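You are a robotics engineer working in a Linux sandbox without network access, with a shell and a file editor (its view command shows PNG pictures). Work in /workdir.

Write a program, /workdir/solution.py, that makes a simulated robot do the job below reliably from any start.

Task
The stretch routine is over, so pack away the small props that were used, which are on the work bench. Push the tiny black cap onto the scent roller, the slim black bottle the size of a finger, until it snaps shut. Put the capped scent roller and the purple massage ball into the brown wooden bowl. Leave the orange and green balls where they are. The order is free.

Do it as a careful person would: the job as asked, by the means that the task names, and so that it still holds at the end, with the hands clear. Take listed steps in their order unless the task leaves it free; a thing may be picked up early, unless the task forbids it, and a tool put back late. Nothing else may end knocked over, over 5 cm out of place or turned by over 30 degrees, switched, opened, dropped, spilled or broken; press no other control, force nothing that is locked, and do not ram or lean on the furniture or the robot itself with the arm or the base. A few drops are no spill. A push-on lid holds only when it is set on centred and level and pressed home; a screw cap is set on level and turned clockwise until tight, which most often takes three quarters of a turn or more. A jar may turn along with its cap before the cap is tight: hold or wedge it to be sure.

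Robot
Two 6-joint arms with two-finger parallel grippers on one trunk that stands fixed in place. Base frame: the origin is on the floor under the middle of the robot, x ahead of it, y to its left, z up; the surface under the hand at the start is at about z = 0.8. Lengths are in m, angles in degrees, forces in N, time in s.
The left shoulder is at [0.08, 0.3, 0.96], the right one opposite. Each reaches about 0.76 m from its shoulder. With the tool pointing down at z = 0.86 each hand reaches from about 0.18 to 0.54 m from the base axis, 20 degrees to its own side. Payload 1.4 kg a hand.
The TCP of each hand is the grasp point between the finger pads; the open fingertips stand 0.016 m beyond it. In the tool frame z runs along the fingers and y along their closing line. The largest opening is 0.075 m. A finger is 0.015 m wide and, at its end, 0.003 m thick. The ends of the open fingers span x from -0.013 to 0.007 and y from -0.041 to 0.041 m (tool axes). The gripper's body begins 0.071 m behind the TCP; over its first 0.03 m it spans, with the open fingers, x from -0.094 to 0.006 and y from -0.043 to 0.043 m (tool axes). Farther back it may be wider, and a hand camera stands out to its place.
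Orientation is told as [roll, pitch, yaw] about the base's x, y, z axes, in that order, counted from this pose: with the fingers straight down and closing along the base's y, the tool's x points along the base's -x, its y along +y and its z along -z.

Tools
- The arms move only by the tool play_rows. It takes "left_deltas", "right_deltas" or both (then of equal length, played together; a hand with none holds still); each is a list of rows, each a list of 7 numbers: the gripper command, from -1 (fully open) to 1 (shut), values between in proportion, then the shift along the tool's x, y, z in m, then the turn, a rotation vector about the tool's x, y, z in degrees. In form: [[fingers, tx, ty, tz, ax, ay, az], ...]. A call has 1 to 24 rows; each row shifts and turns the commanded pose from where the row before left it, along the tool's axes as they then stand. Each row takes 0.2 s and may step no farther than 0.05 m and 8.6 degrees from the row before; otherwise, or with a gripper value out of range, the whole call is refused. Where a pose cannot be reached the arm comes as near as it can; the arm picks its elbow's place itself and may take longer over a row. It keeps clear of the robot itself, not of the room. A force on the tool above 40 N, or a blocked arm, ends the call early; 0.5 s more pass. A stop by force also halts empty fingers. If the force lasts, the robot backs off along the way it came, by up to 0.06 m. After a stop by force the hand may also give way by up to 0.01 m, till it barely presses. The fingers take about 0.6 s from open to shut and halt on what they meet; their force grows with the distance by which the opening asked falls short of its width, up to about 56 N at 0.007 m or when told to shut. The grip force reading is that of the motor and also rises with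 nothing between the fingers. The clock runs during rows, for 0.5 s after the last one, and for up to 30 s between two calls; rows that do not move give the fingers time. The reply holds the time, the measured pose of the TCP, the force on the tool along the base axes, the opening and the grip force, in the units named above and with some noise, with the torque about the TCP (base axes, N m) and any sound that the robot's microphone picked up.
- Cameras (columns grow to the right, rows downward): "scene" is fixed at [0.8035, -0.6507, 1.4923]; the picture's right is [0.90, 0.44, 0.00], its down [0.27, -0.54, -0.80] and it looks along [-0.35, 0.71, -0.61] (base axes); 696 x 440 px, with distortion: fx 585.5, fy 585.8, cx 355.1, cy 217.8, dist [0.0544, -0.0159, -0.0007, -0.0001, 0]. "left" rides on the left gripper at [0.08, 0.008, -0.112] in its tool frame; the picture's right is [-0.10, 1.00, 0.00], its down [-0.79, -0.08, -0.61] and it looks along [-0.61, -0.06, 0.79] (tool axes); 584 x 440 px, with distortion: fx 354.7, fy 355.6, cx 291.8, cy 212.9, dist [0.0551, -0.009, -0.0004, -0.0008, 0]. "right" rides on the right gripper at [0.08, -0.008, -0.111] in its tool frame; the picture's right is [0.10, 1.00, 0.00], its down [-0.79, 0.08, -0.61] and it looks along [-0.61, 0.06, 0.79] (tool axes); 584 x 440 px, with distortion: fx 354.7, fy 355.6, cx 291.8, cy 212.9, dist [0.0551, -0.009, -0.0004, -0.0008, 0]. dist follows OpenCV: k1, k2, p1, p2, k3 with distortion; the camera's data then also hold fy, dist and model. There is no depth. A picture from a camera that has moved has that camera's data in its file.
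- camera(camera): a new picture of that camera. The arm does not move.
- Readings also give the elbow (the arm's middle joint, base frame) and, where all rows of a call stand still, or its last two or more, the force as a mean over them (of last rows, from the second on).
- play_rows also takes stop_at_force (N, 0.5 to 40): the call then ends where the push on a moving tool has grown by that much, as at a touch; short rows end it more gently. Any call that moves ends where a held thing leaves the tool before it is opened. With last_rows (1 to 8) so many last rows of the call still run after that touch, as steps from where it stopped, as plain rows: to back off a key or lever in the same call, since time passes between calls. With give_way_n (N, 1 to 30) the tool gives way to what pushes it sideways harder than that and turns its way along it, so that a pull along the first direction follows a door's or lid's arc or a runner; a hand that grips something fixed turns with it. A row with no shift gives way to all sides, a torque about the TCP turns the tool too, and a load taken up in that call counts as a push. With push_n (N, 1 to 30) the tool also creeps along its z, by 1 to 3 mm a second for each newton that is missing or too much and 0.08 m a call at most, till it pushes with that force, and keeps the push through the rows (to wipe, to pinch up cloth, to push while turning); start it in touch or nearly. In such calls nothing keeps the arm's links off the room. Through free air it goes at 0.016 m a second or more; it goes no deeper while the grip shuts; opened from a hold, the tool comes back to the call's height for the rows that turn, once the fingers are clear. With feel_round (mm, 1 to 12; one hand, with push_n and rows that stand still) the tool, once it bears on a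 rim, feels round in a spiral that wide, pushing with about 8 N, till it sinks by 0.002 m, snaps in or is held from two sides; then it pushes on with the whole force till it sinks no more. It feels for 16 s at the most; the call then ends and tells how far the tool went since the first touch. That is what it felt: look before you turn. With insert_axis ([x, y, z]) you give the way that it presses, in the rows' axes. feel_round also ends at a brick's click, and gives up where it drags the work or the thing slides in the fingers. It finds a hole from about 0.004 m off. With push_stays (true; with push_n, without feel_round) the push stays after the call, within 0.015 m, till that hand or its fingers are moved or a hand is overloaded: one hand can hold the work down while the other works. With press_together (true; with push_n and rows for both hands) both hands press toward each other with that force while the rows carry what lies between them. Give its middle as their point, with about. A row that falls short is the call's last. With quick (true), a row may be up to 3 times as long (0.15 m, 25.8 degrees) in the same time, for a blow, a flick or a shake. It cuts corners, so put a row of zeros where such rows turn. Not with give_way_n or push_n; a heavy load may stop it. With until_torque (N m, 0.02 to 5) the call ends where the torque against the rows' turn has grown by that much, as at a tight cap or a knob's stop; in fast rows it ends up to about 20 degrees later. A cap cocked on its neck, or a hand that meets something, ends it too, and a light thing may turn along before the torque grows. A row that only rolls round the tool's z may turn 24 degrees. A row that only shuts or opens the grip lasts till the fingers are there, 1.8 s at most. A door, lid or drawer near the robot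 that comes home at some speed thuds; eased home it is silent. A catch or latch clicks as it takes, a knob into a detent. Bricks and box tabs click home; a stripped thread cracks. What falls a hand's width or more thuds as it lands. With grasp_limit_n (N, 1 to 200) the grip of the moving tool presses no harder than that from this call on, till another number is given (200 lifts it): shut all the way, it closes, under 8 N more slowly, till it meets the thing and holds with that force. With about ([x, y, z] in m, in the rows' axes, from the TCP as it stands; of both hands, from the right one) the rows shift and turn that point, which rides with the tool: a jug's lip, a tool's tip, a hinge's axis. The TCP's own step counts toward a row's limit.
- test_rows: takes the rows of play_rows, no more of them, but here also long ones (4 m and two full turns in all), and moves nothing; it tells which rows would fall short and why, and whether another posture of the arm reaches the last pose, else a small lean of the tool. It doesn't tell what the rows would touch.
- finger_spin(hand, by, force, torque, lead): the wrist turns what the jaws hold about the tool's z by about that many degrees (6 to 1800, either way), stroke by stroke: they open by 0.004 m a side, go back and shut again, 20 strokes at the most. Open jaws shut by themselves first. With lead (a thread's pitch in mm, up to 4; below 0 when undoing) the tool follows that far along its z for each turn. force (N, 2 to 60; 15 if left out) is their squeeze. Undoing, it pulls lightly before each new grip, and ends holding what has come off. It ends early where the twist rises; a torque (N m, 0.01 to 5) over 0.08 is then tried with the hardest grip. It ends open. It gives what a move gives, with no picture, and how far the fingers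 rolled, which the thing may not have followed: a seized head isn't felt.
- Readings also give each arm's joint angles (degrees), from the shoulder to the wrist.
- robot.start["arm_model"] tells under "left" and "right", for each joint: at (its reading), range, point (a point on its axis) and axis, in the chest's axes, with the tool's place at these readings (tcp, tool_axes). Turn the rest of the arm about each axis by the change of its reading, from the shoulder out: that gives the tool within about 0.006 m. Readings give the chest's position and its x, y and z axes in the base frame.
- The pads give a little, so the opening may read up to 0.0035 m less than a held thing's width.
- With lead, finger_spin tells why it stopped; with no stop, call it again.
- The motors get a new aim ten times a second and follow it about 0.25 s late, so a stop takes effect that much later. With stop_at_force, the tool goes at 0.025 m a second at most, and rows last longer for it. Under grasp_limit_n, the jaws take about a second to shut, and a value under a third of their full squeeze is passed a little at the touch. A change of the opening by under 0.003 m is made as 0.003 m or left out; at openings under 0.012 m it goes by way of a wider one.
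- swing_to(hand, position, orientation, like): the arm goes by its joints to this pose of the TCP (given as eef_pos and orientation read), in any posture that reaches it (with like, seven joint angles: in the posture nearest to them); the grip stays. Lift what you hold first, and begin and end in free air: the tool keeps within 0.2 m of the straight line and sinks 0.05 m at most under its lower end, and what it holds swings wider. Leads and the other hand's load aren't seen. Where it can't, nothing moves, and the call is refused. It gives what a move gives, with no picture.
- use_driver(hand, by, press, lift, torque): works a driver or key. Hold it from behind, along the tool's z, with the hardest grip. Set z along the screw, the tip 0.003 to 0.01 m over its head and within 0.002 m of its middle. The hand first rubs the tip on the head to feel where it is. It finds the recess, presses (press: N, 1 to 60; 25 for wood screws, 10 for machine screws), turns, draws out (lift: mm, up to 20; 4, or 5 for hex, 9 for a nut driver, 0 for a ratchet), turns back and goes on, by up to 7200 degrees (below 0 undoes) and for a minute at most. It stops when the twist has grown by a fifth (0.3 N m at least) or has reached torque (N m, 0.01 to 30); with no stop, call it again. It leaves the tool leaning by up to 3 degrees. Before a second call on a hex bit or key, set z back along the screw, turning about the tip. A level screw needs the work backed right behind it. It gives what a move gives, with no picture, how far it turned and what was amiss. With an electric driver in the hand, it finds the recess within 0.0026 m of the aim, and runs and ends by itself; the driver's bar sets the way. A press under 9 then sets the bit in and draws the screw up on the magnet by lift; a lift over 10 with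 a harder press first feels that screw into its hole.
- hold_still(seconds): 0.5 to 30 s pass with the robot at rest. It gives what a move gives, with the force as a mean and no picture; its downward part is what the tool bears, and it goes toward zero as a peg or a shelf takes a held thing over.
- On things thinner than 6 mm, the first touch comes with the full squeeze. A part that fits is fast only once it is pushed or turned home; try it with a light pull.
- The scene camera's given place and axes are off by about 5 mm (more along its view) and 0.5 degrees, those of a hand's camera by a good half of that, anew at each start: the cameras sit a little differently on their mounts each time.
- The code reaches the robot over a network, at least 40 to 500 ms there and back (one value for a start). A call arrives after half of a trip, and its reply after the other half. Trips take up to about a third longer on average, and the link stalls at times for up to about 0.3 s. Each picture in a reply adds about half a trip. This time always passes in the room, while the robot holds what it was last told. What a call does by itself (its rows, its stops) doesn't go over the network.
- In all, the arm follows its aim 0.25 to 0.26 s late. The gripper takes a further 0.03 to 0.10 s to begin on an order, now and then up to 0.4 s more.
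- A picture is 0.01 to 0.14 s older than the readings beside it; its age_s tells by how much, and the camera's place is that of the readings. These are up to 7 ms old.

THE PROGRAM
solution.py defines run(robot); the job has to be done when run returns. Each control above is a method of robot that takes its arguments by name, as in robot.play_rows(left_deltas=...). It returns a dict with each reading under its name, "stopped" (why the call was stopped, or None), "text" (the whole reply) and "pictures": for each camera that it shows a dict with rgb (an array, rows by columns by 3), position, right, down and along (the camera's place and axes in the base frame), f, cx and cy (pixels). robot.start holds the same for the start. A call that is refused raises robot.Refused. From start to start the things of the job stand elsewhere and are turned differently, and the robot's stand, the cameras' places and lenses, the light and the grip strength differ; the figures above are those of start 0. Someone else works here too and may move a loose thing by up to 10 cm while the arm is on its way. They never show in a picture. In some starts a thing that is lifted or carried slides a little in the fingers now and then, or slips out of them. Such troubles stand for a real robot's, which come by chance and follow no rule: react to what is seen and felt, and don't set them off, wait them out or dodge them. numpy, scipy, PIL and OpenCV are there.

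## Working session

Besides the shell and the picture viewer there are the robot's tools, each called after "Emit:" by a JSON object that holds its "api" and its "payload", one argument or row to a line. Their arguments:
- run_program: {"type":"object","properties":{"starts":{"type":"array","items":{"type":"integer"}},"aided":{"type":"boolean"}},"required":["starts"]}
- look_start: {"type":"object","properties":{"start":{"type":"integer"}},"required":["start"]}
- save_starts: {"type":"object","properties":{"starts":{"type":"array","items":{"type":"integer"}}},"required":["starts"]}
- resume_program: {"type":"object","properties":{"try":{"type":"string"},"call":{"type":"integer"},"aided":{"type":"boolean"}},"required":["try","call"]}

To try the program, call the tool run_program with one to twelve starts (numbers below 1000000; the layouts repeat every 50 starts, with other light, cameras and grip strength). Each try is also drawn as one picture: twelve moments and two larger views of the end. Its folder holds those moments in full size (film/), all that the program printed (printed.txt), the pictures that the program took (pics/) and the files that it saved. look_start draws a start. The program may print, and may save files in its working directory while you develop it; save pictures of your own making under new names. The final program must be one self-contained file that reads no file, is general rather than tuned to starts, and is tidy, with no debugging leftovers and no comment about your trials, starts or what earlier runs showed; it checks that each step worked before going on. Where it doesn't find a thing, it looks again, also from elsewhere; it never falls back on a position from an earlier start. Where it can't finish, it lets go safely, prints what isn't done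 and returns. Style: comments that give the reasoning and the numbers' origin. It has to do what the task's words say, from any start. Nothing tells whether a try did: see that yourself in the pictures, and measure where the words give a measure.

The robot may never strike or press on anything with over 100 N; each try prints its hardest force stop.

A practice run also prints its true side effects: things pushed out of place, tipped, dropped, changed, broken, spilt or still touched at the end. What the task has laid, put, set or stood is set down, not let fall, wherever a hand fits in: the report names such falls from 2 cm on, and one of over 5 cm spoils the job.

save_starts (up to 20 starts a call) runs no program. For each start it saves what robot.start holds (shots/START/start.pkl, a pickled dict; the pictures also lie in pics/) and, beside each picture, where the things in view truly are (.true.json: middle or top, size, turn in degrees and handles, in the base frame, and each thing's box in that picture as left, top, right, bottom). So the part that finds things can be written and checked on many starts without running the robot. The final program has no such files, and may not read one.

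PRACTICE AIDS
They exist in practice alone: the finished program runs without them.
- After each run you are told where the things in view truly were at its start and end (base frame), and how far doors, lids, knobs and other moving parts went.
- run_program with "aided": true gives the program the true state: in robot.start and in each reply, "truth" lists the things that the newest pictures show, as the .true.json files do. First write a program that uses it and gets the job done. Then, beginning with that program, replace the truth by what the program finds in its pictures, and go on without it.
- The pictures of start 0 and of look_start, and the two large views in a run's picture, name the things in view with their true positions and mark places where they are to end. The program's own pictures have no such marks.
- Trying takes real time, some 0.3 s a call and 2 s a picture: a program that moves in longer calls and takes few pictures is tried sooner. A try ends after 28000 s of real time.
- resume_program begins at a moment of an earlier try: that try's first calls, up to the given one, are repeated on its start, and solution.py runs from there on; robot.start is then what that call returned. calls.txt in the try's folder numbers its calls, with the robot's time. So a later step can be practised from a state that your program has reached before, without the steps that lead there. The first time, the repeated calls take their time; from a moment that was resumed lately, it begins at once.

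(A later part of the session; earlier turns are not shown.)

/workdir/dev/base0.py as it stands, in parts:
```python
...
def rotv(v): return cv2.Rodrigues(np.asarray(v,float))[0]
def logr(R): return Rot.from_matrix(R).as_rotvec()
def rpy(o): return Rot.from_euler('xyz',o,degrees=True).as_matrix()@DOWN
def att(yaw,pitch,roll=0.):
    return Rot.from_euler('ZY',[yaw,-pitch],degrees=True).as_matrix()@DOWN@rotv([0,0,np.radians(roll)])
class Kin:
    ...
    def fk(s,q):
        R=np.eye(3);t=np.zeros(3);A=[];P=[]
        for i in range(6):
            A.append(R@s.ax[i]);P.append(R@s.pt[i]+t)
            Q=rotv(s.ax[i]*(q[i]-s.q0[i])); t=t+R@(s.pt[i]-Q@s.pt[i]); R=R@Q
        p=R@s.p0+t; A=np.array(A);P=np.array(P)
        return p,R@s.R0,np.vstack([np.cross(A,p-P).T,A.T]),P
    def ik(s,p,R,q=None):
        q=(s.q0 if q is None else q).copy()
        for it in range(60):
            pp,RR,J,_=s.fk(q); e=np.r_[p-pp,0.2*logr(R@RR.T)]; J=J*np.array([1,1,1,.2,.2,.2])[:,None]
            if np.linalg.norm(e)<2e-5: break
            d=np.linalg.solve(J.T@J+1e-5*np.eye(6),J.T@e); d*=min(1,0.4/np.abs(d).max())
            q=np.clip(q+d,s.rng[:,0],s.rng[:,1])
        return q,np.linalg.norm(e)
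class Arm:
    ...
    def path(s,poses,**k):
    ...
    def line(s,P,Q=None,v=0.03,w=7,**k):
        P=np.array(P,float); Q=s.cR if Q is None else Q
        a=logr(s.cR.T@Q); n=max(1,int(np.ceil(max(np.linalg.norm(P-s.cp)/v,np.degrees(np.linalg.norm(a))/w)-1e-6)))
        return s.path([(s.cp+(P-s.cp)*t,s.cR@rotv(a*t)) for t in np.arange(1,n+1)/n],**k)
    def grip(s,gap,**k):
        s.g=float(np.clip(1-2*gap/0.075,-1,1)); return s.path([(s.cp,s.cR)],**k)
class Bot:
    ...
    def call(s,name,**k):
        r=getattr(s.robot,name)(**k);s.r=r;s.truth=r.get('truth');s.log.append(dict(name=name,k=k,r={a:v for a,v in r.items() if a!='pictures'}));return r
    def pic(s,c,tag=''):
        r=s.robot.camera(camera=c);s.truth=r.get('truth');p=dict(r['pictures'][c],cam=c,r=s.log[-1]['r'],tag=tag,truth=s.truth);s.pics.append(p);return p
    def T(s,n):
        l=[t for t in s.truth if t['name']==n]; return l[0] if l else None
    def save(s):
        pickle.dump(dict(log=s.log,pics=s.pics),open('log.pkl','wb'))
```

View /tmp/m1.png

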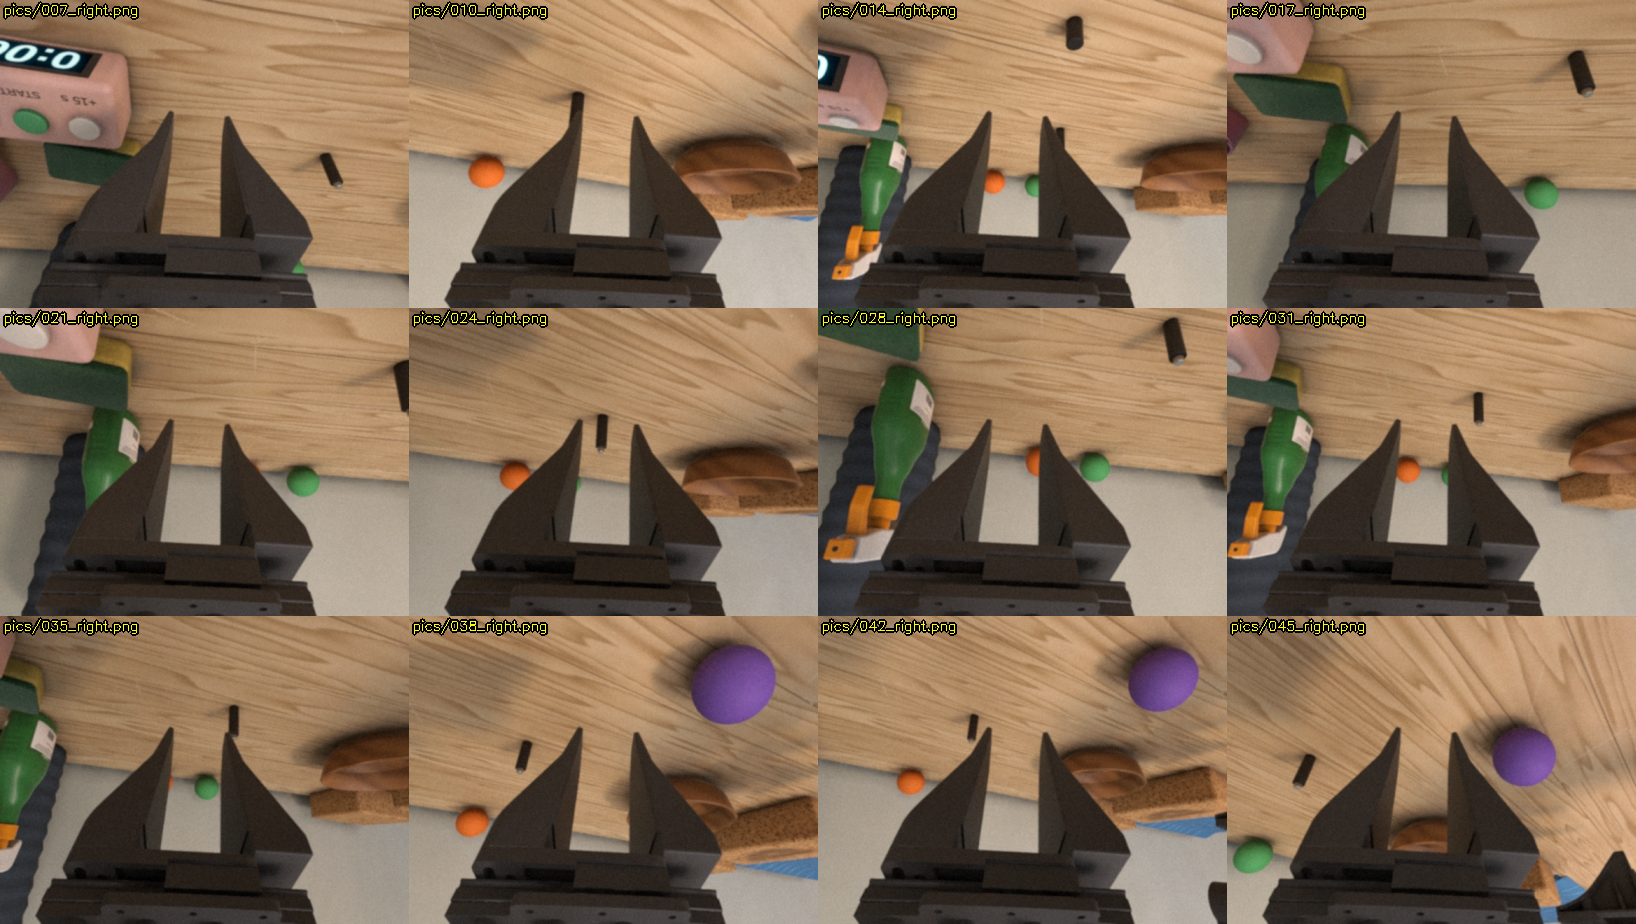

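```bash
cd /workdir; cat > dev/an1.py <<'E'
import sys; sys.path.insert(0,'/workdir/dev')
from base0 import *
from scipy.optimize import least_squares
np.set_printoptions(precision=2,suppress=True,linewidth=150)
def Kmat(p): return np.array([[p['f'],0,p['cx']],[0,p['fy'],p['cy']],[0,0,1]])
def campose(p): return np.array(p['position']),Rot.from_matrix(np.array([p['right'],p['down'],p['along']]).T).as_matrix()
def proj(p,c,R,X):
    Y=(np.atleast_2d(X)-c)@R
    return cv2.projectPoints(Y,np.zeros(3),np.zeros(3),Kmat(p),np.array(p['dist']))[0][:,0]
def rays(p,uv):
    n=cv2.undistortPoints(np.asarray(uv,float).reshape(-1,1,2),Kmat(p),np.array(p['dist']))[:,0]
    n=np.c_[n,np.ones(len(n))];return n/np.linalg.norm(n,axis=1)[:,None]
def obs(p,things):
    im=p['rgb'];hsv=cv2.cvtColor(cv2.GaussianBlur(im,(0,0),1),cv2.COLOR_RGB2HSV).astype(int);h,s,v=hsv.transpose(2,0,1)
    M={'ball':(h>122)&(h<155)&(s>70),'green':(h>45)&(h<80)&(s>70),'dark':v<0.5*np.median(v[:200])}
    c,R=campose(p);out=[]
    for n,X,key,area in things:
        Y=(X-c)@R
        if Y[2]<0.05: continue
        u=proj(p,c,R,X)[0];A=area*(355/Y[2])**2
        N,lab,st,ce=cv2.connectedComponentsWithStats(M[key].astype(np.uint8))
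        for i in range(1,N):
            x,y,w,hh,a=st[i]
            if x==0 or y==0 or x+w==584 or not .6*A<a<1.5*A or np.linalg.norm(ce[i]-u)>45: continue
            if key!='dark':
                cnt=max(cv2.findContours((lab==i).astype(np.uint8),0,1)[0],key=len)[:,0];d=rays(p,cnt)
                m=np.linalg.lstsq(d,np.ones(len(d)),rcond=None)[0];m/=np.linalg.norm(m)
                if np.std(np.arccos(d@m))*355>0.7: continue
            else:
                yy,xx=np.nonzero(lab==i);d=rays(p,np.c_[xx,yy]);m=(d*d[:,2:]**3).sum(0);m/=np.linalg.norm(m)
            out.append((X,m,n))
    return out
def load(run):
    D=pickle.load(open(f'/workdir/runs/{run}/log.pkl','rb'));return D
def qof(p): return np.radians(np.array(p['r'][p['cam']+'_joint angles'])[[0,1,3,4,5,6]])
if __name__=='__main__':
  for run in ['004_start7','004_start8','004_start14','004_start17']:
    D=load(run);s=D['log'][0]['r'];T={t['name']:np.array(t['centre']) for t in s['truth']}
    cap=T['roller cap']
    things=[('ball',T['massage ball']+[0,0,.0005],'ball',.00312),('cap',cap+[0,0,.0005],'dark',.00033),('rol',T['scent roller']-[0,0,.003],'dark',.00056)]
    for side in ['right']:
        K=Kin(s['arm_model'][side],np.array(s['chest position']))
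        O=[]
        for p in D['pics']:
            if p['cam']!=side: continue
            c,R=campose(p);tp,tR,J,_=K.fk(qof(p))
            for X,m,n in obs(p,things): O.append((c,R,tp,tR,J,X,m))
        def res(x,mode):
            r=[]
            for c,R,tp,tR,J,X,m in O:
                d=J@x[:6]*mode[0]; w=d[3:]+tR@x[9:12]*mode[1]+x[15:18]*mode[2];Q=rotv(w)
                cc=tp+d[:3]+Q@(c-tp)+tR@x[6:9]*mode[1]+x[12:15]*mode[2]
                Y=(X-cc)@(Q@R);r.append((Y/np.linalg.norm(Y)-m)[:2]*355)
            return np.r_[np.ravel(r),x*10]
        for mode in [(1,0,0),(0,1,0),(0,0,1),(0,1,1),(1,1,0),(1,1,1)]:
            f=least_squares(res,np.zeros(18),args=(mode,),loss='soft_l1');x=f.x
            print(run,len(O),mode,'med %.2f'%np.median(np.abs(f.fun[:-18])),np.degrees(x[:6]),x[6:9]*1e3,np.degrees(x[9:12]),x[12:15]*1e3,np.degrees(x[15:]))
E
python3 dev/an1.py
```

```text
004_start7 33 (1, 0, 0) med 1.07 [ 0.85  0.9  -2.59  0.23  1.28  2.29] [0. 0. 0.] [0. 0. 0.] [0. 0. 0.] [0. 0. 0.]
004_start7 33 (0, 1, 0) med 1.41 [0. 0. 0. 0. 0. 0.] [-7.8   5.56 -0.42] [ 1.18 -3.58  2.06] [0. 0. 0.] [0. 0. 0.]
004_start7 33 (0, 0, 1) med 1.89 [0. 0. 0. 0. 0. 0.] [0. 0. 0.] [0. 0. 0.] [3.17 8.15 3.22] [ 1.33 -3.46 -2.8 ]
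004_start7 33 (0, 1, 1) med 1.30 [0. 0. 0. 0. 0. 0.] [-10.12  -2.14   9.63] [0.37 1.55 4.19] [-9.26  6.94  4.77] [ 0.1  -6.48  1.38]
004_start7 33 (1, 1, 0) med 0.63 [ 2.19  1.04 -3.28  0.78  2.33  1.59] [ 7.61 -7.74  1.56] [-0.98 -2.43  1.62] [0. 0. 0.] [0. 0. 0.]
004_start7 33 (1, 1, 1) med 0.45 [ 0.47 -0.75 -2.13 -1.04 -0.4   1.22] [ 4.68 -1.12  1.72] [ 0.6  -0.6   1.23] [-11.62  -4.65  -7.97] [-1.19 -1.36  0.42]
004_start8 35 (1, 0, 0) med 1.62 [-0.29 -0.32 -0.04  1.35 -0.41  1.1 ] [0. 0. 0.] [0. 0. 0.] [0. 0. 0.] [0. 0. 0.]
004_start8 35 (0, 1, 0) med 1.81 [0. 0. 0. 0. 0. 0.] [ 3.38 -0.35 -2.8 ] [-0.39  1.06  1.34] [0. 0. 0.] [0. 0. 0.]
004_start8 35 (0, 0, 1) med 2.13 [0. 0. 0. 0. 0. 0.] [0. 0. 0.] [0. 0. 0.] [-0.57 -3.51 -3.64] [ 1.02  0.86 -0.32]
004_start8 35 (0, 1, 1) med 0.97 [0. 0. 0. 0. 0. 0.] [ 1.1   5.53 -4.99] [-0.95  3.51  0.16] [ 2.31 -4.38 -6.46] [ 0.37 -2.85 -1.02]
004_start8 35 (1, 1, 0) med 1.16 [-0.06  0.03  1.19  0.91 -0.05  0.61] [-7.36 -2.38 -6.27] [-0.79 -1.07  0.61] [0. 0. 0.] [0. 0. 0.]
004_start8 35 (1, 1, 1) med 0.57 [-0.27 -0.58 -0.37  3.77 -1.16  1.18] [-4.31  4.66 -0.23] [0.76 0.53 1.16] [ 9.7  -1.75 -7.86] [-0.02 -2.93  1.07]
004_start14 47 (1, 0, 0) med 1.20 [-0.08  0.3  -0.98  2.7   0.57 -1.67] [0. 0. 0.] [0. 0. 0.] [0. 0. 0.] [0. 0. 0.]
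004_start14 47 (0, 1, 0) med 1.38 [0. 0. 0. 0. 0. 0.] [ 7.3   0.06 -5.71] [ 1.62  1.99 -1.25] [0. 0. 0.] [0. 0. 0.]
004_start14 47 (0, 0, 1) med 1.87 [0. 0. 0. 0. 0. 0.] [0. 0. 0.] [0. 0. 0.] [-5.56 -3.54 -1.05] [-2.61  0.51  0.97]
004_start14 47 (0, 1, 1) med 0.92 [0. 0. 0. 0. 0. 0.] [14.67  2.92 -6.73] [ 0.39 -1.06 -1.65] [8.29 0.66 1.61] [-2.13  2.22 -0.75]
004_start14 47 (1, 1, 0) med 0.84 [-0.85  0.88 -0.37  1.29 -0.61 -0.95] [-0.18  5.38 -9.5 ] [ 1.84  0.71 -0.96] [0. 0. 0.] [0. 0. 0.]
004_start14 47 (1, 1, 1) med 0.54 [-0.09  0.27  0.21  2.01 -0.95 -0.59] [ 3.84  2.65 -1.28] [ 1.27  0.26 -0.59] [ 8.78 -1.52  3.44] [-0.83 -1.55  0.09]
004_start17 35 (1, 0, 0) med 2.47 [-0.69 -0.22  0.19  3.45 -0.17 -3.93] [0. 0. 0.] [0. 0. 0.] [0. 0. 0.] [0. 0. 0.]
004_start17 35 (0, 1, 0) med 2.01 [0. 0. 0. 0. 0. 0.] [ 13.99 -13.04 -11.6 ] [-2.05  4.61 -4.01] [0. 0. 0.] [0. 0. 0.]
004_start17 35 (0, 0, 1) med 4.19 [0. 0. 0. 0. 0. 0.] [0. 0. 0.] [0. 0. 0.] [ -5.67 -14.39  -4.62] [-2.09  3.    4.21]
004_start17 35 (0, 1, 1) med 1.14 [0. 0. 0. 0. 0. 0.] [ 33.82  -4.1  -20.37] [-1.24 -5.5  -4.06] [24.35  1.77 -2.9 ] [-3.48  9.07 -0.06]
004_start17 35 (1, 1, 0) med 1.46 [ 0.07  1.67  0.26  1.37  0.52 -1.89] [  1.49 -11.93 -22.92] [-2.96  1.5  -1.85] [0. 0. 0.] [0. 0. 0.]
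004_start17 35 (1, 1, 1) med 0.52 [-0.84  0.09 -0.26  5.14 -1.96 -1.77] [ 9.41 -0.03 -8.35] [ 0.65 -1.55 -1.77] [23.04  2.65 -4.25] [-1.7   0.58  0.24]
```

```bash
cd /workdir; cat > dev/an2.py <<'E'
from an1 import *
Z=0.8;RES=0.001;X0,Y0=0.15,-0.6;NX,NY=900,1200
def project(p,Y):
    x,y=Y[...,0]/Y[...,2],Y[...,1]/Y[...,2];r=x*x+y*y;k1,k2,p1,p2,k3=p['dist'];g=1+r*(k1+r*k2)
    bad=(Y[...,2]<0.01)|(r>1.6)
    u=p['f']*(x*g+2*p1*x*y+p2*(r+2*x*x))+p['cx'];v=p['fy']*(y*g+p1*(r+2*y*y)+2*p2*x*y)+p['cy']
    return np.where(bad,-99,u),np.where(bad,-99,v)
def wood(p):
    im=cv2.GaussianBlur(p['rgb'].astype(np.float32)+4,(0,0),1.5);L=np.log(im)
    a=L[...,0]-L[...,1];b=L[...,1]-L[...,2];l=L[...,1]
    m=(a>0.05)&(a<0.5)&(b>0.1)&(b<0.7)&(l>np.log(70))
    a0,b0,l0=np.median(a[m]),np.median(b[m]),np.median(l[m])
    m=(abs(a-a0-0.6*(b-b0))<0.09)&(b-b0>-0.17)&(b-b0<0.25)&(l>l0-0.6)
    m=cv2.morphologyEx(m.astype(np.uint8),cv2.MORPH_CLOSE,np.ones((5,5),np.uint8))
    return cv2.erode(m,np.ones((7,7),np.uint8))
class V:
    def __init__(s,p,c,R):
        s.p=p;s.c=c;s.R=R;s.mask=wood(p);s.tex=np.log(cv2.GaussianBlur(p['rgb'].astype(np.float32)@np.float32([.2,.45,.35])+4,(0,0),0.7))
    def ortho(s):
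        h=s.c[2]-Z;rad=min(0.5,np.sqrt(max(0.0035*s.p['f']*h-h*h,0.01)))
        i0,i1=[int(np.clip((s.c[0]+d-X0)/RES,0,NX)) for d in (-rad,rad)];j0,j1=[int(np.clip((s.c[1]+d-Y0)/RES,0,NY)) for d in (-rad,rad)]
        gx=(X0+RES*np.arange(i0,i1)-s.c[0]).astype(np.float32)[:,None,None];gy=(Y0+RES*np.arange(j0,j1)-s.c[1]).astype(np.float32)[None,:,None]
        R=s.R.astype(np.float32);u,v=project(s.p,gx*R[0]+gy*R[1]-np.float32(h)*R[2]);u=u.astype(np.float32);v=v.astype(np.float32)
        m=cv2.remap(s.mask,u,v,cv2.INTER_NEAREST).astype(np.float32)*((gx**2+gy**2)[...,0]<rad**2)
        t=cv2.remap(s.tex,u,v,cv2.INTER_LINEAR,borderMode=cv2.BORDER_REPLICATE)*m
        G=lambda a,sg:cv2.GaussianBlur(a,(0,0),sg)
        b=(G(t,1.0)/(G(m,1.0)+1e-6)-G(t,3.5)/(G(m,3.5)+1e-6))*m
        s.o=np.zeros((NX,NY),np.float32);s.m=np.zeros((NX,NY),np.uint8);s.o[i0:i1,j0:j1]=b;s.m[i0:i1,j0:j1]=m
        s.ok=cv2.erode(s.m,np.ones((31,31),np.uint8))[::16,::16]>0
def match(A,B,S=8,H=14):
    out=[];idx=np.argwhere(A.ok&B.ok)*16
    for i,j in idx:
        if min(i,j)<H+S+1 or i>NX-H-S-2 or j>NY-H-S-2: continue
        t=A.o[i-H:i+H+1,j-H:j+H+1];w=B.o[i-H-S-1:i+H+S+2,j-H-S-1:j+H+S+2]
        c=cv2.matchTemplate(w,t,cv2.TM_CCOEFF_NORMED);a,b=np.unravel_index(c.argmax(),c.shape)
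        if c[a,b]<0.7 or min(a,b)==0 or max(a,b)==2*S+2: continue
        gi,gj=np.gradient(t);Jm=np.c_[gi.ravel(),gj.ravel()];Hs=Jm.T@Jm;d=np.array([a-S-1.,b-S-1.])
        for it in range(4):
            q=cv2.getRectSubPix(w,(2*H+1,2*H+1),(H+S+1+d[1],H+S+1+d[0]));e=(t-q*np.sqrt((t*t).sum()/(q*q).sum())).ravel()
            d=d+0.8*np.linalg.solve(Hs+1e-6*np.eye(2),Jm.T@e)
        cov=np.linalg.inv(Hs/(e.var()*25)+1e-3*np.eye(2))+0.05**2*np.eye(2)
        W=np.linalg.cholesky(np.linalg.inv(cov)).T/RES
        P=np.array([X0+i*RES,Y0+j*RES,Z]);Q=P+np.r_[d*RES,0]
        out.append(((P-A.c)@A.R,(Q-B.c)@B.R,W))
    if len(out)<6 or len(out)<0.4*len(idx): return None
    return [np.array(x) for x in zip(*out)]
def hit(v,ray):
    d=ray@v.R.T;t=(Z-v.c[2])/d[:,2];e=d*t[:,None]
    Pm=np.zeros((len(d),2,3));Pm[:,0,0]=Pm[:,1,1]=1;Pm[:,:,2]=-d[:,:2]/d[:,2:]
    return (v.c+e)[:,:2],np.concatenate([Pm,np.cross(e[:,None,:],Pm)],2)
def bundle(Vs,M,pri,sp=0.01,sr=0.05,its=8):
    n=len(Vs)
    for it in range(its):
        Hh=np.zeros((6*n,6*n));g=np.zeros(6*n);al=[]
        for (a,b),(ra,rb,W) in M.items():
            pa,Ja=hit(Vs[a],ra);pb,Jb=hit(Vs[b],rb);r=np.einsum('nij,nj->ni',W,pa-pb)
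            _,Jb=hit(Vs[b],(np.c_[pa,np.full(len(pa),Z)]-Vs[b].c)@Vs[b].R)
            sc=max(2,20*0.5**it);w=1/np.sqrt(1+(r*r).sum(1)/sc**2);al.append(np.abs(r).ravel())
            J=(W@np.concatenate([Ja,-Jb],2)*w[:,None,None]).reshape(-1,12);ix=np.r_[6*a:6*a+6,6*b:6*b+6]
            Hh[np.ix_(ix,ix)]+=J.T@J;g[ix]+=J.T@(r*w[:,None]).ravel()
        for k,v in enumerate(Vs):
            w=np.repeat([1/sp**2,1/sr**2],3);ix=np.arange(6*k,6*k+6);Hh[ix,ix]+=w;g[ix]+=w*np.r_[v.c-pri[k][0],logr(v.R@pri[k][1].T)]
        d=-np.linalg.solve(Hh,g).reshape(n,6)
        for v,e in zip(Vs,d): v.c=v.c+e[:3];v.R=rotv(e[3:])@v.R
    return np.median(np.concatenate(al)),np.abs(d).max()
if __name__=='__main__':
  for run in sys.argv[1:]:
    D=load(run);P=[p for p in D['pics'] if p['cam']=='right'];pri=[campose(p) for p in P]
    Vs=[V(p,*campose(p)) for p in P]
    for rnd,S in enumerate((14,10,4)):
        t=time.time()
        for v in Vs: v.ortho()
        M={}
        for a in range(len(Vs)):
            ov=[(Vs[a].ok&v.ok).sum()*(v is not Vs[a]) for v in Vs]
            for b in np.argsort(ov)[::-1][:7]:
                if (b,a) in M: continue
                m=match(Vs[a],Vs[b],S)
                if m: M[(a,b)]=m
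        print(run,len(M),sum(len(m[0]) for m in M.values()),bundle(Vs,M,pri),time.time()-t)
    cnt=[sum(len(m[0]) for k,m in M.items() if a in k) for a in range(len(Vs))];print(cnt)
    pickle.dump([(v.c,v.R,n) for v,n in zip(Vs,cnt)],open(f'/workdir/runs/{run}/ba.pkl','wb'))
    mo=sum(v.o for v in Vs)/(sum(v.m.astype(float) for v in Vs)+1e-6);cv2.imwrite('/tmp/m1.png',np.clip(128+mo*1500,0,255))
E
cd dev; python3 an2.py 004_start7 004_start14 004_start17 004_start8
```

```text
004_start7 157 19602 (np.float64(1.2882383298605875), np.float64(0.0001405858570493866)) 6.2382848262786865
004_start7 191 28156 (np.float64(0.6030652786485584), np.float64(6.580092459292034e-06)) 14.494319677352905
004_start7 190 27364 (np.float64(0.5726561532658365), np.float64(2.0109199383506265e-06)) 12.493563175201416
[447, 572, 934, 1079, 1145, 1694, 1080, 1025, 1184, 2667, 2684, 1380, 2257, 1883, 1204, 2952, 1137, 1469, 823, 852, 2050, 876, 1946, 945, 476, 1576, 1424, 2150, 2404, 2706, 1883, 1095, 394, 1222, 1668, 1175, 1682, 588]
004_start14 190 30311 (np.float64(0.9760219916765788), np.float64(2.0528340153804176e-05)) 8.276005029678345
004_start14 196 31239 (np.float64(0.5293019335544855), np.float64(7.211679632857792e-06)) 16.875057697296143
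004_start14 196 30710 (np.float64(0.5180786554301475), np.float64(5.681761641825232e-06)) 14.076364994049072
[397, 696, 717, 1103, 1307, 1149, 995, 1303, 1377, 2384, 2397, 2545, 4082, 1684, 2064, 2390, 2060, 1484, 1093, 1304, 2167, 1070, 1863, 1941, 522, 1195, 1070, 1199, 2502, 3624, 2500, 1369, 606, 938, 2387, 1129, 2045, 762]
004_start17 137 19697 (np.float64(1.1969774533240027), np.float64(0.00011646506473312526)) 6.193390369415283
004_start17 198 29962 (np.float64(0.4608197825624136), np.float64(2.2007191567340015e-06)) 15.11709189414978
004_start17 198 29763 (np.float64(0.44620551804889097), np.float64(1.0631560782719973e-06)) 13.644989490509033
[366, 609, 963, 869, 912, 1134, 779, 816, 1518, 2418, 1693, 2377, 3165, 1863, 1243, 2242, 1509, 1503, 1058, 1739, 2093, 1005, 2275, 1937, 689, 1676, 1231, 1727, 1715, 2353, 2774, 1347, 737, 1146, 3442, 894, 3013, 696]
004_start8 193 27554 (np.float64(1.085547798813323), np.float64(0.00012632641157969799)) 7.918079853057861
004_start8 202 28651 (np.float64(0.8373726936577998), np.float64(6.14959696357444e-05)) 17.124796390533447
004_start8 202 26972 (np.float64(0.7672581157758886), np.float64(2.246726987053235e-05)) 13.313334226608276
[344, 680, 741, 1601, 1314, 831, 713, 1439, 847, 1972, 2338, 1436, 3950, 810, 1971, 3358, 2353, 936, 979, 1422, 1661, 964, 1301, 1639, 446, 1330, 992, 1140, 2398, 1805, 1403, 1204, 394, 918, 2251, 1214, 2338, 511][ WARN:0@33.851] global loadsave.cpp:1063 imwrite_ Unsupported depth image for selected encoder is fallbacked to CV_8U.
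/workdir/dev/an2.py:4: RuntimeWarning: divide by zero encountered in divide
  x,y=Y[...,0]/Y[...,2],Y[...,1]/Y[...,2];r=x*x+y*y;k1,k2,p1,p2,k3=p['dist'];g=1+r*(k1+r*k2)
/workdir/dev/an2.py:6: RuntimeWarning: invalid value encountered in add
  u=p['f']*(x*g+2*p1*x*y+p2*(r+2*x*x))+p['cx'];v=p['fy']*(y*g+p1*(r+2*y*y)+2*p2*x*y)+p['cy']
```

View /tmp/m1.png

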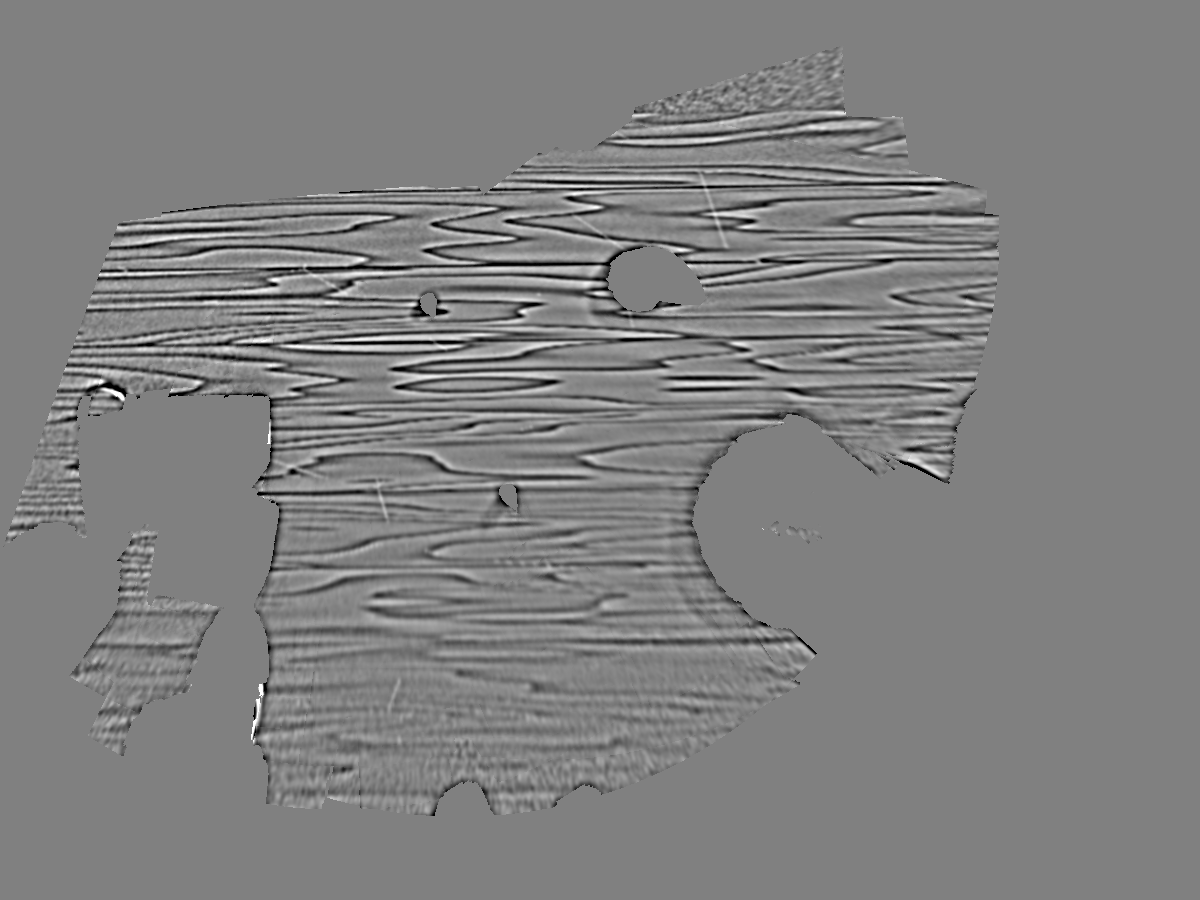

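```bash
cd /workdir; cat > dev/an3.py <<'E'
from an2 import *
def sim(x,c,R):
    Q=rotv([0,0,x[2]]);o=np.array([.5,-.1,Z]);return o+(1+x[3])*Q@(c-o)+[x[0],x[1],0],Q@R
ALL=[]
for run in ['004_start7','004_start8','004_start14','004_start17']:
    D=load(run);s=D['log'][0]['r'];T={t['name']:np.array(t['centre']) for t in s['truth']}
    things=[('ball',T['massage ball']+[0,0,.0005],'ball',.00312),('cap',T['roller cap']+[0,0,.0005],'dark',.00033),('rol',T['scent roller']-[0,0,.004],'dark',.00056)]
    P=[p for p in D['pics'] if p['cam']=='right'];B=pickle.load(open(f'/workdir/runs/{run}/ba.pkl','rb'))
    K=Kin(s['arm_model']['right'],np.array(s['chest position']))
    O=[(c,R,X,m) for p,(c,R,n) in zip(P,B) for X,m,_ in obs(p,things)]
    def res(x):
        r=[]
        for c,R,X,m in O:
            c,R=sim(x,c,R);Y=(X-c)@R;r.append((Y/np.linalg.norm(Y)-m)[:2]*355)
        return np.ravel(r)
    f=least_squares(res,np.zeros(4),loss='soft_l1');print(run,'gauge',f.x*[1e3,1e3,57.3,100],np.median(abs(f.fun)))
    rows=[]
    for p,(c,R,n) in zip(P,B):
        c,R=sim(f.x,c,R);c0,R0=campose(p);tp=np.array(p['r']['right_eef_pos']);q=qof(p);_,tR,J,Pj=K.fk(q)
        Q=R@R0.T;d=np.r_[c+Q@(tp-c0)-tp,logr(Q)];rows.append((d,J,tR,q,Pj,tp,np.r_[p['r']['right_contact_force'],p['r']['right_moment']]))
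    ALL.append(rows)
    d=np.array([r[0] for r in rows]);U=np.repeat([1e3,57.3],3)
    print(' mean',d.mean(0)*U,'std',d.std(0)*U)
    w=np.repeat([1/.001,1/.004],3)
    for name,fB in [('joint+mount',lambda r:np.c_[r[1],np.kron(np.eye(2),r[2])]),
        ('+gain',lambda r:np.c_[r[1],np.kron(np.eye(2),r[2]),r[1]*(r[3]-K.q0)])]:
        A=np.vstack([fB(r)*w[:,None] for r in rows]);y=(d*w).ravel();pr=np.r_[[1/.05]*6,[1/.003]*3,[1/.005]*3,[1/.05]*6][:A.shape[1]]
        x=np.linalg.solve(A.T@A+np.diag(pr**2),A.T@y);e=(y-A@x).reshape(-1,6)/w
        print(' ',name,e.std(0)*U,np.degrees(x[:6]),x[6:12]*U,x[12:]*100)
    if run=='004_start17':
        for r,ee in list(zip(rows,e))[:22]: print(np.degrees(r[3]).round(0),np.degrees(np.linalg.solve(r[1],ee)),r[1].T@r[6])
pickle.dump(ALL,open('/tmp/all.pkl','wb'))
E
cd dev; python3 an3.py
```

```text
004_start7 gauge [-5.43  0.75 -1.36 -0.53] 0.2584977057576118
 mean [-1.21  2.47  6.91  1.43 -3.71 -1.73] std [1.86 2.37 2.93 0.73 0.34 0.12]
  joint+mount [1.47 2.62 2.55 0.26 0.12 0.12] [ 0.6  -0.84  1.11 -3.34  0.65  2.11] [ 6.45 -1.59 -6.49  0.35 -0.95  0.03] []
  +gain [1.29 1.67 1.45 0.22 0.28 0.24] [ 0.31 -2.32  2.6  -4.44  0.81  2.14] [ 3.97 -1.5  -3.17  0.19 -0.54  0.03] [ 1.49 -0.88 -2.76 -1.87 -0.16  0.05]
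004_start8 gauge [ 0.27  0.86 -0.77 -0.47] 0.2355384059214197
 mean [-0.72  0.91 -3.01 -0.17  1.21 -1.02] std [1.29 2.61 1.27 0.58 0.22 0.19]
  joint+mount [0.81 2.36 1.01 0.3  0.13 0.16] [-0.19  0.7  -0.27  0.98  0.3   0.93] [-3.1   2.96 -0.75 -0.23 -0.17 -0.01] []
  +gain [1.01 1.26 0.88 0.31 0.1  0.22] [ 0.17  0.76 -0.39  0.66  0.3   0.92] [-1.8   2.96 -1.05 -0.23  0.09 -0.01] [-1.71 -0.82 -0.55 -0.55  0.85 -0.81]
004_start14 gauge [-4.22 -1.45  0.72 -0.12] 0.17091764019328284
 mean [-4.62 -3.59 -3.05 -1.97  0.78  0.9 ] std [1.41 2.92 2.16 0.53 0.4  0.23]
  joint+mount [0.71 1.89 0.91 0.3  0.12 0.14] [ 0.11  0.75 -0.42  1.03  0.8  -1.37] [ 2.62  0.98 -2.94  0.28  0.21 -0.02] []
  +gain [0.54 0.95 0.84 0.3  0.09 0.21] [ 0.44  0.74 -0.48  1.01  0.79 -1.37] [ 2.54  0.82 -2.78  0.3   0.17 -0.02] [-1.51 -0.6  -0.48 -0.51 -0.91 -0.35]
004_start17 gauge [-0.16 -7.77  2.24  0.23] 0.14455166945244555
 mean [ -3.95 -10.99  -7.33  -2.79   3.57   2.92] std [3.32 5.7  4.95 1.2  0.53 0.2 ]
  joint+mount [1.45 4.47 2.6  0.26 0.16 0.15] [-0.58  2.19 -2.12  3.86 -0.05 -3.74] [ 0.92 -1.36 -2.76 -0.28  0.61 -0.03] []
  +gain [0.97 1.78 1.79 0.29 0.27 0.43] [ 0.21  3.02 -2.99  4.18 -0.17 -3.76] [ 1.92 -1.58 -4.93 -0.16  0.33 -0.03] [-3.75 -1.79 -0.19 -0.32 -1.38 -0.53]
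[ 0. 27. 93. 60. 90. -0.] [ 0.24 -0.32 -0.39  0.16 -0.24  1.15] [ 0.    0.11  0.11  0.06 -0.02  0.  ]
[ 0. 25. 81. 74. 90. -0.] [ 0.24 -0.25 -0.28 -0.07 -0.28  1.14] [ 0.19  0.22 -1.02 -1.22 -0.13 -0.01]
[ 4. 47. 52. 71. 90.  0.] [-0.14  1.08 -2.74  1.76 -0.13  0.86] [ 0.22  1.23  1.89  1.47 -0.12  0.06]
[21. 32. 85. 28. 86. -6.] [-0.24  0.26 -0.41  0.31 -0.13 -0.12] [-0.3  -0.74 -1.63 -1.08  0.12  0.02]
[ 12.   5. 118.  22.  90.  -0.] [ 0.19 -0.16  1.08 -1.48 -0.06  0.29] [-0.   -0.4  -1.21 -0.75  0.   -0.03]
[ 9. 47. 51. 57. 96. 14.] [ 0.26  1.43 -3.07  1.92  0.13  0.69] [ 0.16  1.59  2.17  1.6  -0.08 -0.05]
[ 3. 40. 72. 32. 90.  0.] [ 0.17  0.65 -1.24  0.78  0.17  0.75] [ 0.15 -0.24 -1.51 -1.28 -0.04  0.04]
[ 17.  22. 103.  19.  84.  -8.] [-0.22 -0.    0.26 -0.35 -0.14  0.04] [-0.17 -0.29 -1.35 -0.91  0.08 -0.05]
[ 6. 49. 40. 58. 90. -0.] [ 0.17  1.31 -2.58  1.51  0.02  0.62] [-0.3   0.95  2.04  2.08  0.07 -0.08]
[14. 15. 97. 33. 92.  3.] [-0.06 -0.2   0.77 -0.88 -0.04  0.26] [-0.1  -0.73 -1.96 -1.3   0.02 -0.01]
[16. 18. 96. 32. 90.  0.] [-0.12 -0.18  0.46 -0.56  0.05  0.21] [-0.23  0.71  1.71  1.14  0.12  0.  ]
[33. 28. 81. 48. 93.  9.] [-0.05 -0.1   0.04  0.09  0.07 -0.43] [-0.09  0.57  1.82  1.41  0.   -0.1 ]
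[ 26.   9. 100.  41.  90.   0.] [ 0.13 -0.48  1.3  -1.14  0.02 -0.25] [ 0.21 -0.45 -1.25 -0.83 -0.07  0.06]
[ 29.  32.  76.  59.  86. -16.] [-0.35 -0.01 -0.39  0.48  0.07 -0.51] [ 0.06  0.84  1.87  1.34 -0.01  0.13]
[23. 32. 77. 48. 90. -0.] [ 0.12  0.17 -0.62  0.51  0.   -0.13] [-0.06 -0.47 -0.23  0.06  0.   -0.03]
[ 10.  20.  89.  43.  81. -17.] [-0.03 -0.23  0.42 -0.46 -0.11  0.39] [ 0.12 -0.25 -1.17 -0.92 -0.04 -0.01]
[ 18.   1. 116.  23.  89.  -0.] [-0.21 -0.27  1.47 -1.75 -0.16 -0.01] [-0.3  -0.03 -0.68 -0.48  0.12 -0.04]
[ 26.  32.  78.  62.  89. -10.] [-0.27  0.05 -0.63  0.52  0.15 -0.22] [ 0.09  0.83  1.72  1.16 -0.05  0.11]
[42. 37. 69. 54. 90. -0.] [-0.13  0.07 -0.2   0.55  0.04 -0.87] [ 0.08  0.89  1.88  1.48 -0.04 -0.03]
[37. 40. 53. 63. 87. -7.] [ 0.2   0.63 -1.16  0.96  0.1  -0.61] [ 0.49  1.02  1.78  1.45 -0.1   0.11]
[31. 23. 82. 63. 90. -0.] [ 0.12 -0.34  0.47 -0.18  0.1  -0.4 ] [-0.06 -0.13 -1.43 -1.29 -0.   -0.06]
[43. 33. 74. 56. 91.  4.] [-0.1  -0.13  0.13  0.31  0.2  -0.85] [-0.45  0.38  1.52  1.33  0.18 -0.04]
```

```bash
cd /workdir; cat > dev/an4.py <<'E'
from an2 import *
ALL=pickle.load(open('/tmp/all.pkl','rb'));U=np.repeat([1e3,57.3],3)
def grav(r):
    d,J,tR,q,Pj,tp,F=r
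    pts=[(1,.5*(Pj[1]+Pj[2]),1.2),(2,.5*(Pj[2]+Pj[3]),.85),(3,Pj[4],.45),(4,Pj[5],.35),(5,tp+tR@[-.04,0,-.1],.6)]
    return np.array([sum(J[3:,j]@np.cross(c-Pj[j],[0,0,-9.8*m]) for k,c,m in pts if k>=j) for j in range(6)])
for rows in ALL:
    d=np.array([r[0] for r in rows]);w=np.repeat([1/.0005,1/.002],3);print('first',d[0]*U)
    g0=grav(rows[0])
    blocks={'j':(lambda r:r[1],[.04]*6),'m':(lambda r:np.kron(np.eye(2),r[2]),[.003]*3+[.005]*3),'b':(lambda r:np.eye(6)[:,:3],[.02]*3),'r':(lambda r:np.r_[np.cross(np.eye(3),r[5]-r[4][0]).T,np.eye(3)][:,:2],[.02]*2),
      'g':(lambda r:r[1]*(grav(r)-g0),[.01]*6),'k':(lambda r:r[1]*(r[3]-rows[0][3]),[.02]*6),'f':(lambda r:r[1]*(r[1].T@r[6]),[.01]*6)}
    for combo in ['jmb','jmbr','jmbg','jmbk','jmbgf']:
        A=np.vstack([np.hstack([blocks[c][0](r) for c in combo])*w[:,None] for r in rows]);y=(d*w).ravel();pr=1/np.concatenate([blocks[c][1] for c in combo])
        x=np.linalg.solve(A.T@A+np.diag(pr**2),A.T@y);e=(y-A@x).reshape(-1,6)/w
        print(' ',combo,e.std(0)*U,np.degrees(x[:6]),x[6:12]*U,x[12:15]*1e3,x[15:]*57.3)
E
cd dev; python3 an4.py
```

```text
first [ 2.19 -1.64  0.29 -0.62 -4.35 -1.58]
  jmb [0.67 1.2  0.83 0.18 0.1  0.12] [ 0.31  0.15 -0.89 -3.02  0.82  1.84] [ 0.2  -3.31 -5.88  0.04 -0.29  0.05] [-14.25  -0.5   -5.05] []
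  jmbr [0.7  1.15 0.71 0.11 0.1  0.12] [ 0.28  0.91 -0.89 -3.04  0.65  1.9 ] [ 0.24 -3.6  -5.94  0.02 -0.26  0.05] [-13.73  -0.45  -5.45] [ 0.1  -0.81]
  jmbg [0.75 1.02 0.6  0.17 0.09 0.12] [ 0.33 -0.59 -0.33 -3.06  0.89  1.86] [ 0.17 -3.37 -4.81 -0.02 -0.22  0.05] [-12.74   0.15  -7.17] [ 0.    0.08 -0.39  0.57  0.2   0.01]
  jmbk [0.5  0.87 0.37 0.16 0.06 0.13] [ 0.5  -0.22 -0.39 -3.76  0.88  1.84] [-0.17 -3.39 -3.74 -0.03  0.01  0.05] [-15.43  -0.81  -3.1 ] [-0.51 -0.3  -0.68 -0.56 -0.15 -0.21]
  jmbgf [0.76 0.96 0.58 0.17 0.08 0.11] [ 0.36 -0.59 -0.33 -3.09  0.93  1.88] [ 0.1  -3.52 -4.84 -0.05 -0.22  0.05] [-12.82   0.14  -7.17] [ 0.    0.07 -0.36  0.56  0.06  0.    0.13 -0.04  0.05 -0.04  0.35  0.16]
first [ 2.28  4.72  0.16  0.34  0.79 -1.17]
  jmb [0.48 1.22 0.96 0.3  0.12 0.16] [ 0.04 -0.14  0.18  1.78  0.17  1.13] [-1.92  4.85 -3.44  0.01 -0.57 -0.02] [ 8.47 -1.32 -5.09] []
  jmbr [0.49 1.15 0.54 0.08 0.11 0.14] [-0.01  1.25  0.19  1.75 -0.22  1.26] [-1.88  4.24 -3.58 -0.03 -0.51 -0.01] [ 9.52 -1.29 -5.92] [ 0.09 -1.53]
  jmbg [0.5  1.15 0.9  0.3  0.1  0.16] [ 0.05 -0.7   0.53  1.73  0.22  1.14] [-1.82  4.81 -2.25 -0.04 -0.47 -0.02] [ 9.4  -0.87 -6.34] [ 0.    0.06 -0.19  0.4  -0.    0.01]
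  jmbk [0.5  1.06 0.79 0.3  0.08 0.16] [ 0.19 -0.35  0.43  1.12  0.21  1.12] [-1.35  4.86 -1.83 -0.04 -0.15 -0.02] [ 7.3  -1.67 -3.69] [-0.41 -0.18 -0.43 -0.43  0.36 -0.32]
  jmbgf [0.45 0.95 0.89 0.3  0.1  0.14] [ 0.09 -0.66  0.5   1.7   0.23  1.16] [-1.79  4.62 -2.3  -0.05 -0.45 -0.01] [ 9.17 -0.96 -6.27] [ 0.    0.06 -0.19  0.41 -0.01  0.01  0.25 -0.03  0.02 -0.02  0.4   0.29]
first [-4.2   1.66  2.17 -0.6   1.12  1.43]
  jmb [0.37 0.98 0.88 0.3  0.12 0.14] [ 0.17  0.01 -0.02  1.63  0.68 -1.32] [ 4.4   0.97 -5.34  0.44 -0.05 -0.03] [ 6.54  1.75 -4.26] []
  jmbr [0.36 0.89 0.48 0.08 0.11 0.12] [ 0.11  1.34 -0.01  1.6   0.31 -1.19] [ 4.47  0.36 -5.48  0.4   0.01 -0.02] [ 7.52  1.8  -5.06] [ 0.08 -1.46]
  jmbg [0.4  0.89 0.8  0.29 0.08 0.14] [ 0.18 -0.6   0.35  1.59  0.73 -1.31] [ 4.42  0.91 -3.92  0.39  0.04 -0.03] [ 7.5   2.22 -5.52] [ 0.    0.07 -0.19  0.44  0.2   0.  ]
  jmbk [0.38 0.82 0.71 0.29 0.07 0.14] [ 0.27 -0.37  0.34  1.18  0.73 -1.32] [ 4.38  0.89 -3.76  0.39  0.21 -0.03] [ 6.12  1.72 -3.56] [-0.28 -0.13 -0.46 -0.44 -0.01 -0.21]
  jmbgf [0.33 0.74 0.79 0.29 0.07 0.12] [ 0.21 -0.49  0.3   1.42  0.71 -1.3 ] [ 4.87  0.97 -4.02  0.38  0.15 -0.03] [ 7.15  1.98 -5.03] [ 0.    0.06 -0.17  0.44  0.35  0.    0.18 -0.02  0.02 -0.02  0.49  0.36]
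first [-5.35  0.2   4.87  0.53  3.97  3.09]
  jmb [0.69 1.29 1.   0.25 0.15 0.15] [-0.31 -0.01 -0.9   5.67 -0.17 -3.5 ] [ 5.72 -0.27 -9.52 -0.02 -0.19 -0.05] [ 19.63   3.82 -12.31] []
  jmbr [0.73 1.2  0.59 0.09 0.14 0.13] [-0.37  1.06 -0.89  5.66 -0.59 -3.35] [ 5.73 -0.96 -9.69 -0.07 -0.16 -0.05] [ 20.53   3.77 -13.02] [-0.06 -1.22]
  jmbg [0.71 1.21 0.92 0.25 0.1  0.15] [-0.31 -0.54 -0.45  5.49 -0.13 -3.49] [ 6.16 -0.29 -7.82 -0.06 -0.15 -0.05] [ 20.74   4.3  -12.75] [ 0.    0.06 -0.36  0.67  0.13  0.01]
  jmbk [0.64 1.11 0.8  0.25 0.09 0.16] [-0.15 -0.25 -0.48  5.01 -0.13 -3.5 ] [ 5.41 -0.36 -7.33 -0.07  0.   -0.05] [18.49  3.51 -9.85] [-0.43 -0.37 -0.64 -0.57 -0.24 -0.14]
  jmbgf [0.7  1.03 0.92 0.24 0.11 0.14] [-0.31 -0.41 -0.38  5.2  -0.14 -3.5 ] [ 6.52 -0.25 -7.69 -0.06 -0.07 -0.05] [ 20.31   4.15 -11.46] [ 0.    0.06 -0.33  0.67 -0.05  0.01  0.24 -0.04  0.01  0.03  0.55  0.4 ]
```

```bash
cd /workdir; cat > dev/e3.py <<'E'
def run(robot):
    b=Bot(robot)
    try:
        R,L=b.Rt,b.L
        for g in (0.06,0.045,0.03,0.014,0.0,0.075):
            R.grip(g);L.grip(g);b.call('hold_still',seconds=0.5);b.pic('right','gap');b.pic('left','gap')
        R.line(R.cp+[0,0,0.06]);L.line(L.cp+[0,0,0.06])
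        R.line([0.36,-0.12,0.90],att(0,0));R.grip(0.0)
        L.line([0.37,0.16,0.95],att(-90,30));b.call('hold_still',seconds=0.5);b.pic('left','side')
        L.line([0.37,0.04,0.96],att(-90,50));b.call('hold_still',seconds=0.5);b.pic('left','side')
        L.line([0.36,-0.01,0.92],att(-90,52));b.call('hold_still',seconds=0.5);b.pic('left','side')
        R.grip(0.075);b.pic('left','side');b.pic('scene')
        L.line([0.37,0.12,1.06],att(-90,60));b.call('hold_still',seconds=0.5);b.pic('left','side')
        R.line([0.36,-0.12,0.90],att(90,0));b.call('hold_still',seconds=0.5);b.pic('left','side')
        R.line([0.36,-0.12,0.90],att(-90,0));b.call('hold_still',seconds=0.5);b.pic('left','side')
        R.grip(0.014);b.pic('left','side')
    finally: b.save()
E
cat dev/base0.py dev/e3.py > solution.py
cat > dev/an5.py <<'E'
from an2 import *
for run in ['004_start7','004_start8','004_start14','004_start17']:
    D=load(run);s=D['log'][0]['r'];K=Kin(s['arm_model']['right'],np.array(s['chest position']))
    E=[];T=[]
    for a,b in zip(D['log'],D['log'][1:]):
        if 'cmd' in a and 'right_deltas' in a['k'] and b['name']=='hold_still':
            r=b['r'];q,_=K.ik(np.array(r['right_eef_pos']),rpy(r['right_orientation']));qc,_=K.ik(*a['cmd'],q)
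            J=K.fk(q)[2];E.append(q-qc);T.append(np.r_[J.T@np.r_[r['right_mean force'],r['right_moment']]])
    E=np.array(E);T=np.array(T)
    print(run,'mean',np.degrees(E.mean(0)),'std',np.degrees(E.std(0)))
    print('   k',np.array([np.polyfit(E[:,j],T[:,j],1)[0] for j in range(6)]),'corr',np.array([np.corrcoef(E[:,j],T[:,j])[0,1] for j in range(6)]))
for i in range(12):
    s=pickle.load(open(f'../shots/{i}/start.pkl','rb'));print(s['right_joint angles'],s['left_joint angles'])
E
cd dev; python3 an5.py
```

```text
004_start7 mean [ 0.01 -0.15  0.24  0.16  0.07  0.13] std [0.17 0.73 0.63 0.4  0.36 0.31]
   k [17.68 -8.66 71.14 -2.6   4.01  4.66] corr [ 0.36 -0.13  0.54 -0.02  0.46  0.43]
004_start8 mean [-0.   -0.06  0.08  0.01  0.11  0.14] std [0.17 0.72 0.62 0.44 0.37 0.3 ]
   k [ 53.09 -35.73  85.79 -50.48   2.69   6.  ] corr [ 0.76 -0.63  0.58 -0.3   0.23  0.52]
004_start14 mean [ 0.02 -0.02  0.12  0.02  0.07  0.07] std [0.18 0.75 0.66 0.44 0.33 0.32]
   k [ 32.45 -39.88  82.77 -49.15   1.47   4.57] corr [ 0.56 -0.69  0.57 -0.28  0.14  0.39]
004_start17 mean [ 0.01 -0.38  0.53 -0.13 -0.    0.07] std [0.24 0.86 1.   0.73 0.35 0.3 ]
   k [ 34.54 -47.77  74.3  -83.6    0.67   5.89] corr [ 0.67 -0.85  0.71 -0.72  0.05  0.5 ]
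[0.3, 26.8, 0.0, 93.4, 60.0, 89.6, -0.3] [0.3, 26.8, 0.0, 93.3, 60.1, 90.1, -0.3]
[0.3, 26.8, 0.0, 93.3, 60.6, 90.3, -0.3] [0.1, 26.7, 0.0, 93.2, 59.7, 90.4, -0.3]
[0.2, 26.8, 0.0, 93.4, 59.9, 89.6, -0.3] [-0.2, 26.7, 0.0, 93.4, 60.0, 89.6, -0.4]
[-0.3, 26.8, 0.0, 93.4, 59.8, 89.6, -0.2] [0.2, 26.7, 0.0, 93.2, 59.8, 89.5, -0.3]
[-0.3, 26.7, 0.0, 93.3, 59.7, 90.4, -0.2] [-0.3, 26.7, 0.0, 93.2, 60.0, 90.3, -0.3]
[0.3, 26.8, 0.0, 93.3, 59.9, 90.3, -0.3] [-0.3, 26.8, 0.0, 92.1, 60.7, 89.5, -0.3]
[-0.2, 26.7, 0.0, 93.4, 59.9, 89.7, -0.3] [-0.3, 26.7, 0.0, 93.1, 60.1, 89.6, -0.3]
[0.3, 26.8, 0.0, 93.4, 60.5, 89.5, -0.2] [-0.1, 26.7, 0.0, 93.2, 59.9, 90.5, -0.3]
[0.3, 26.8, 0.0, 93.3, 59.8, 90.4, -0.3] [0.3, 26.6, 0.0, 93.2, 59.9, 90.4, -0.2]
[-0.3, 26.8, 0.0, 93.5, 59.5, 90.4, -0.3] [0.3, 26.7, 0.0, 93.2, 59.5, 90.4, -0.3]
[0.3, 26.8, 0.0, 93.3, 59.7, 89.5, -0.4] [-0.2, 26.8, 0.0, 93.1, 59.9, 89.6, -0.2]
[0.3, 26.7, 0.0, 92.2, 60.5, 89.6, -0.2] [-0.3, 26.3, 0.0, 92.1, 61.0, 90.4, -0.3]
```

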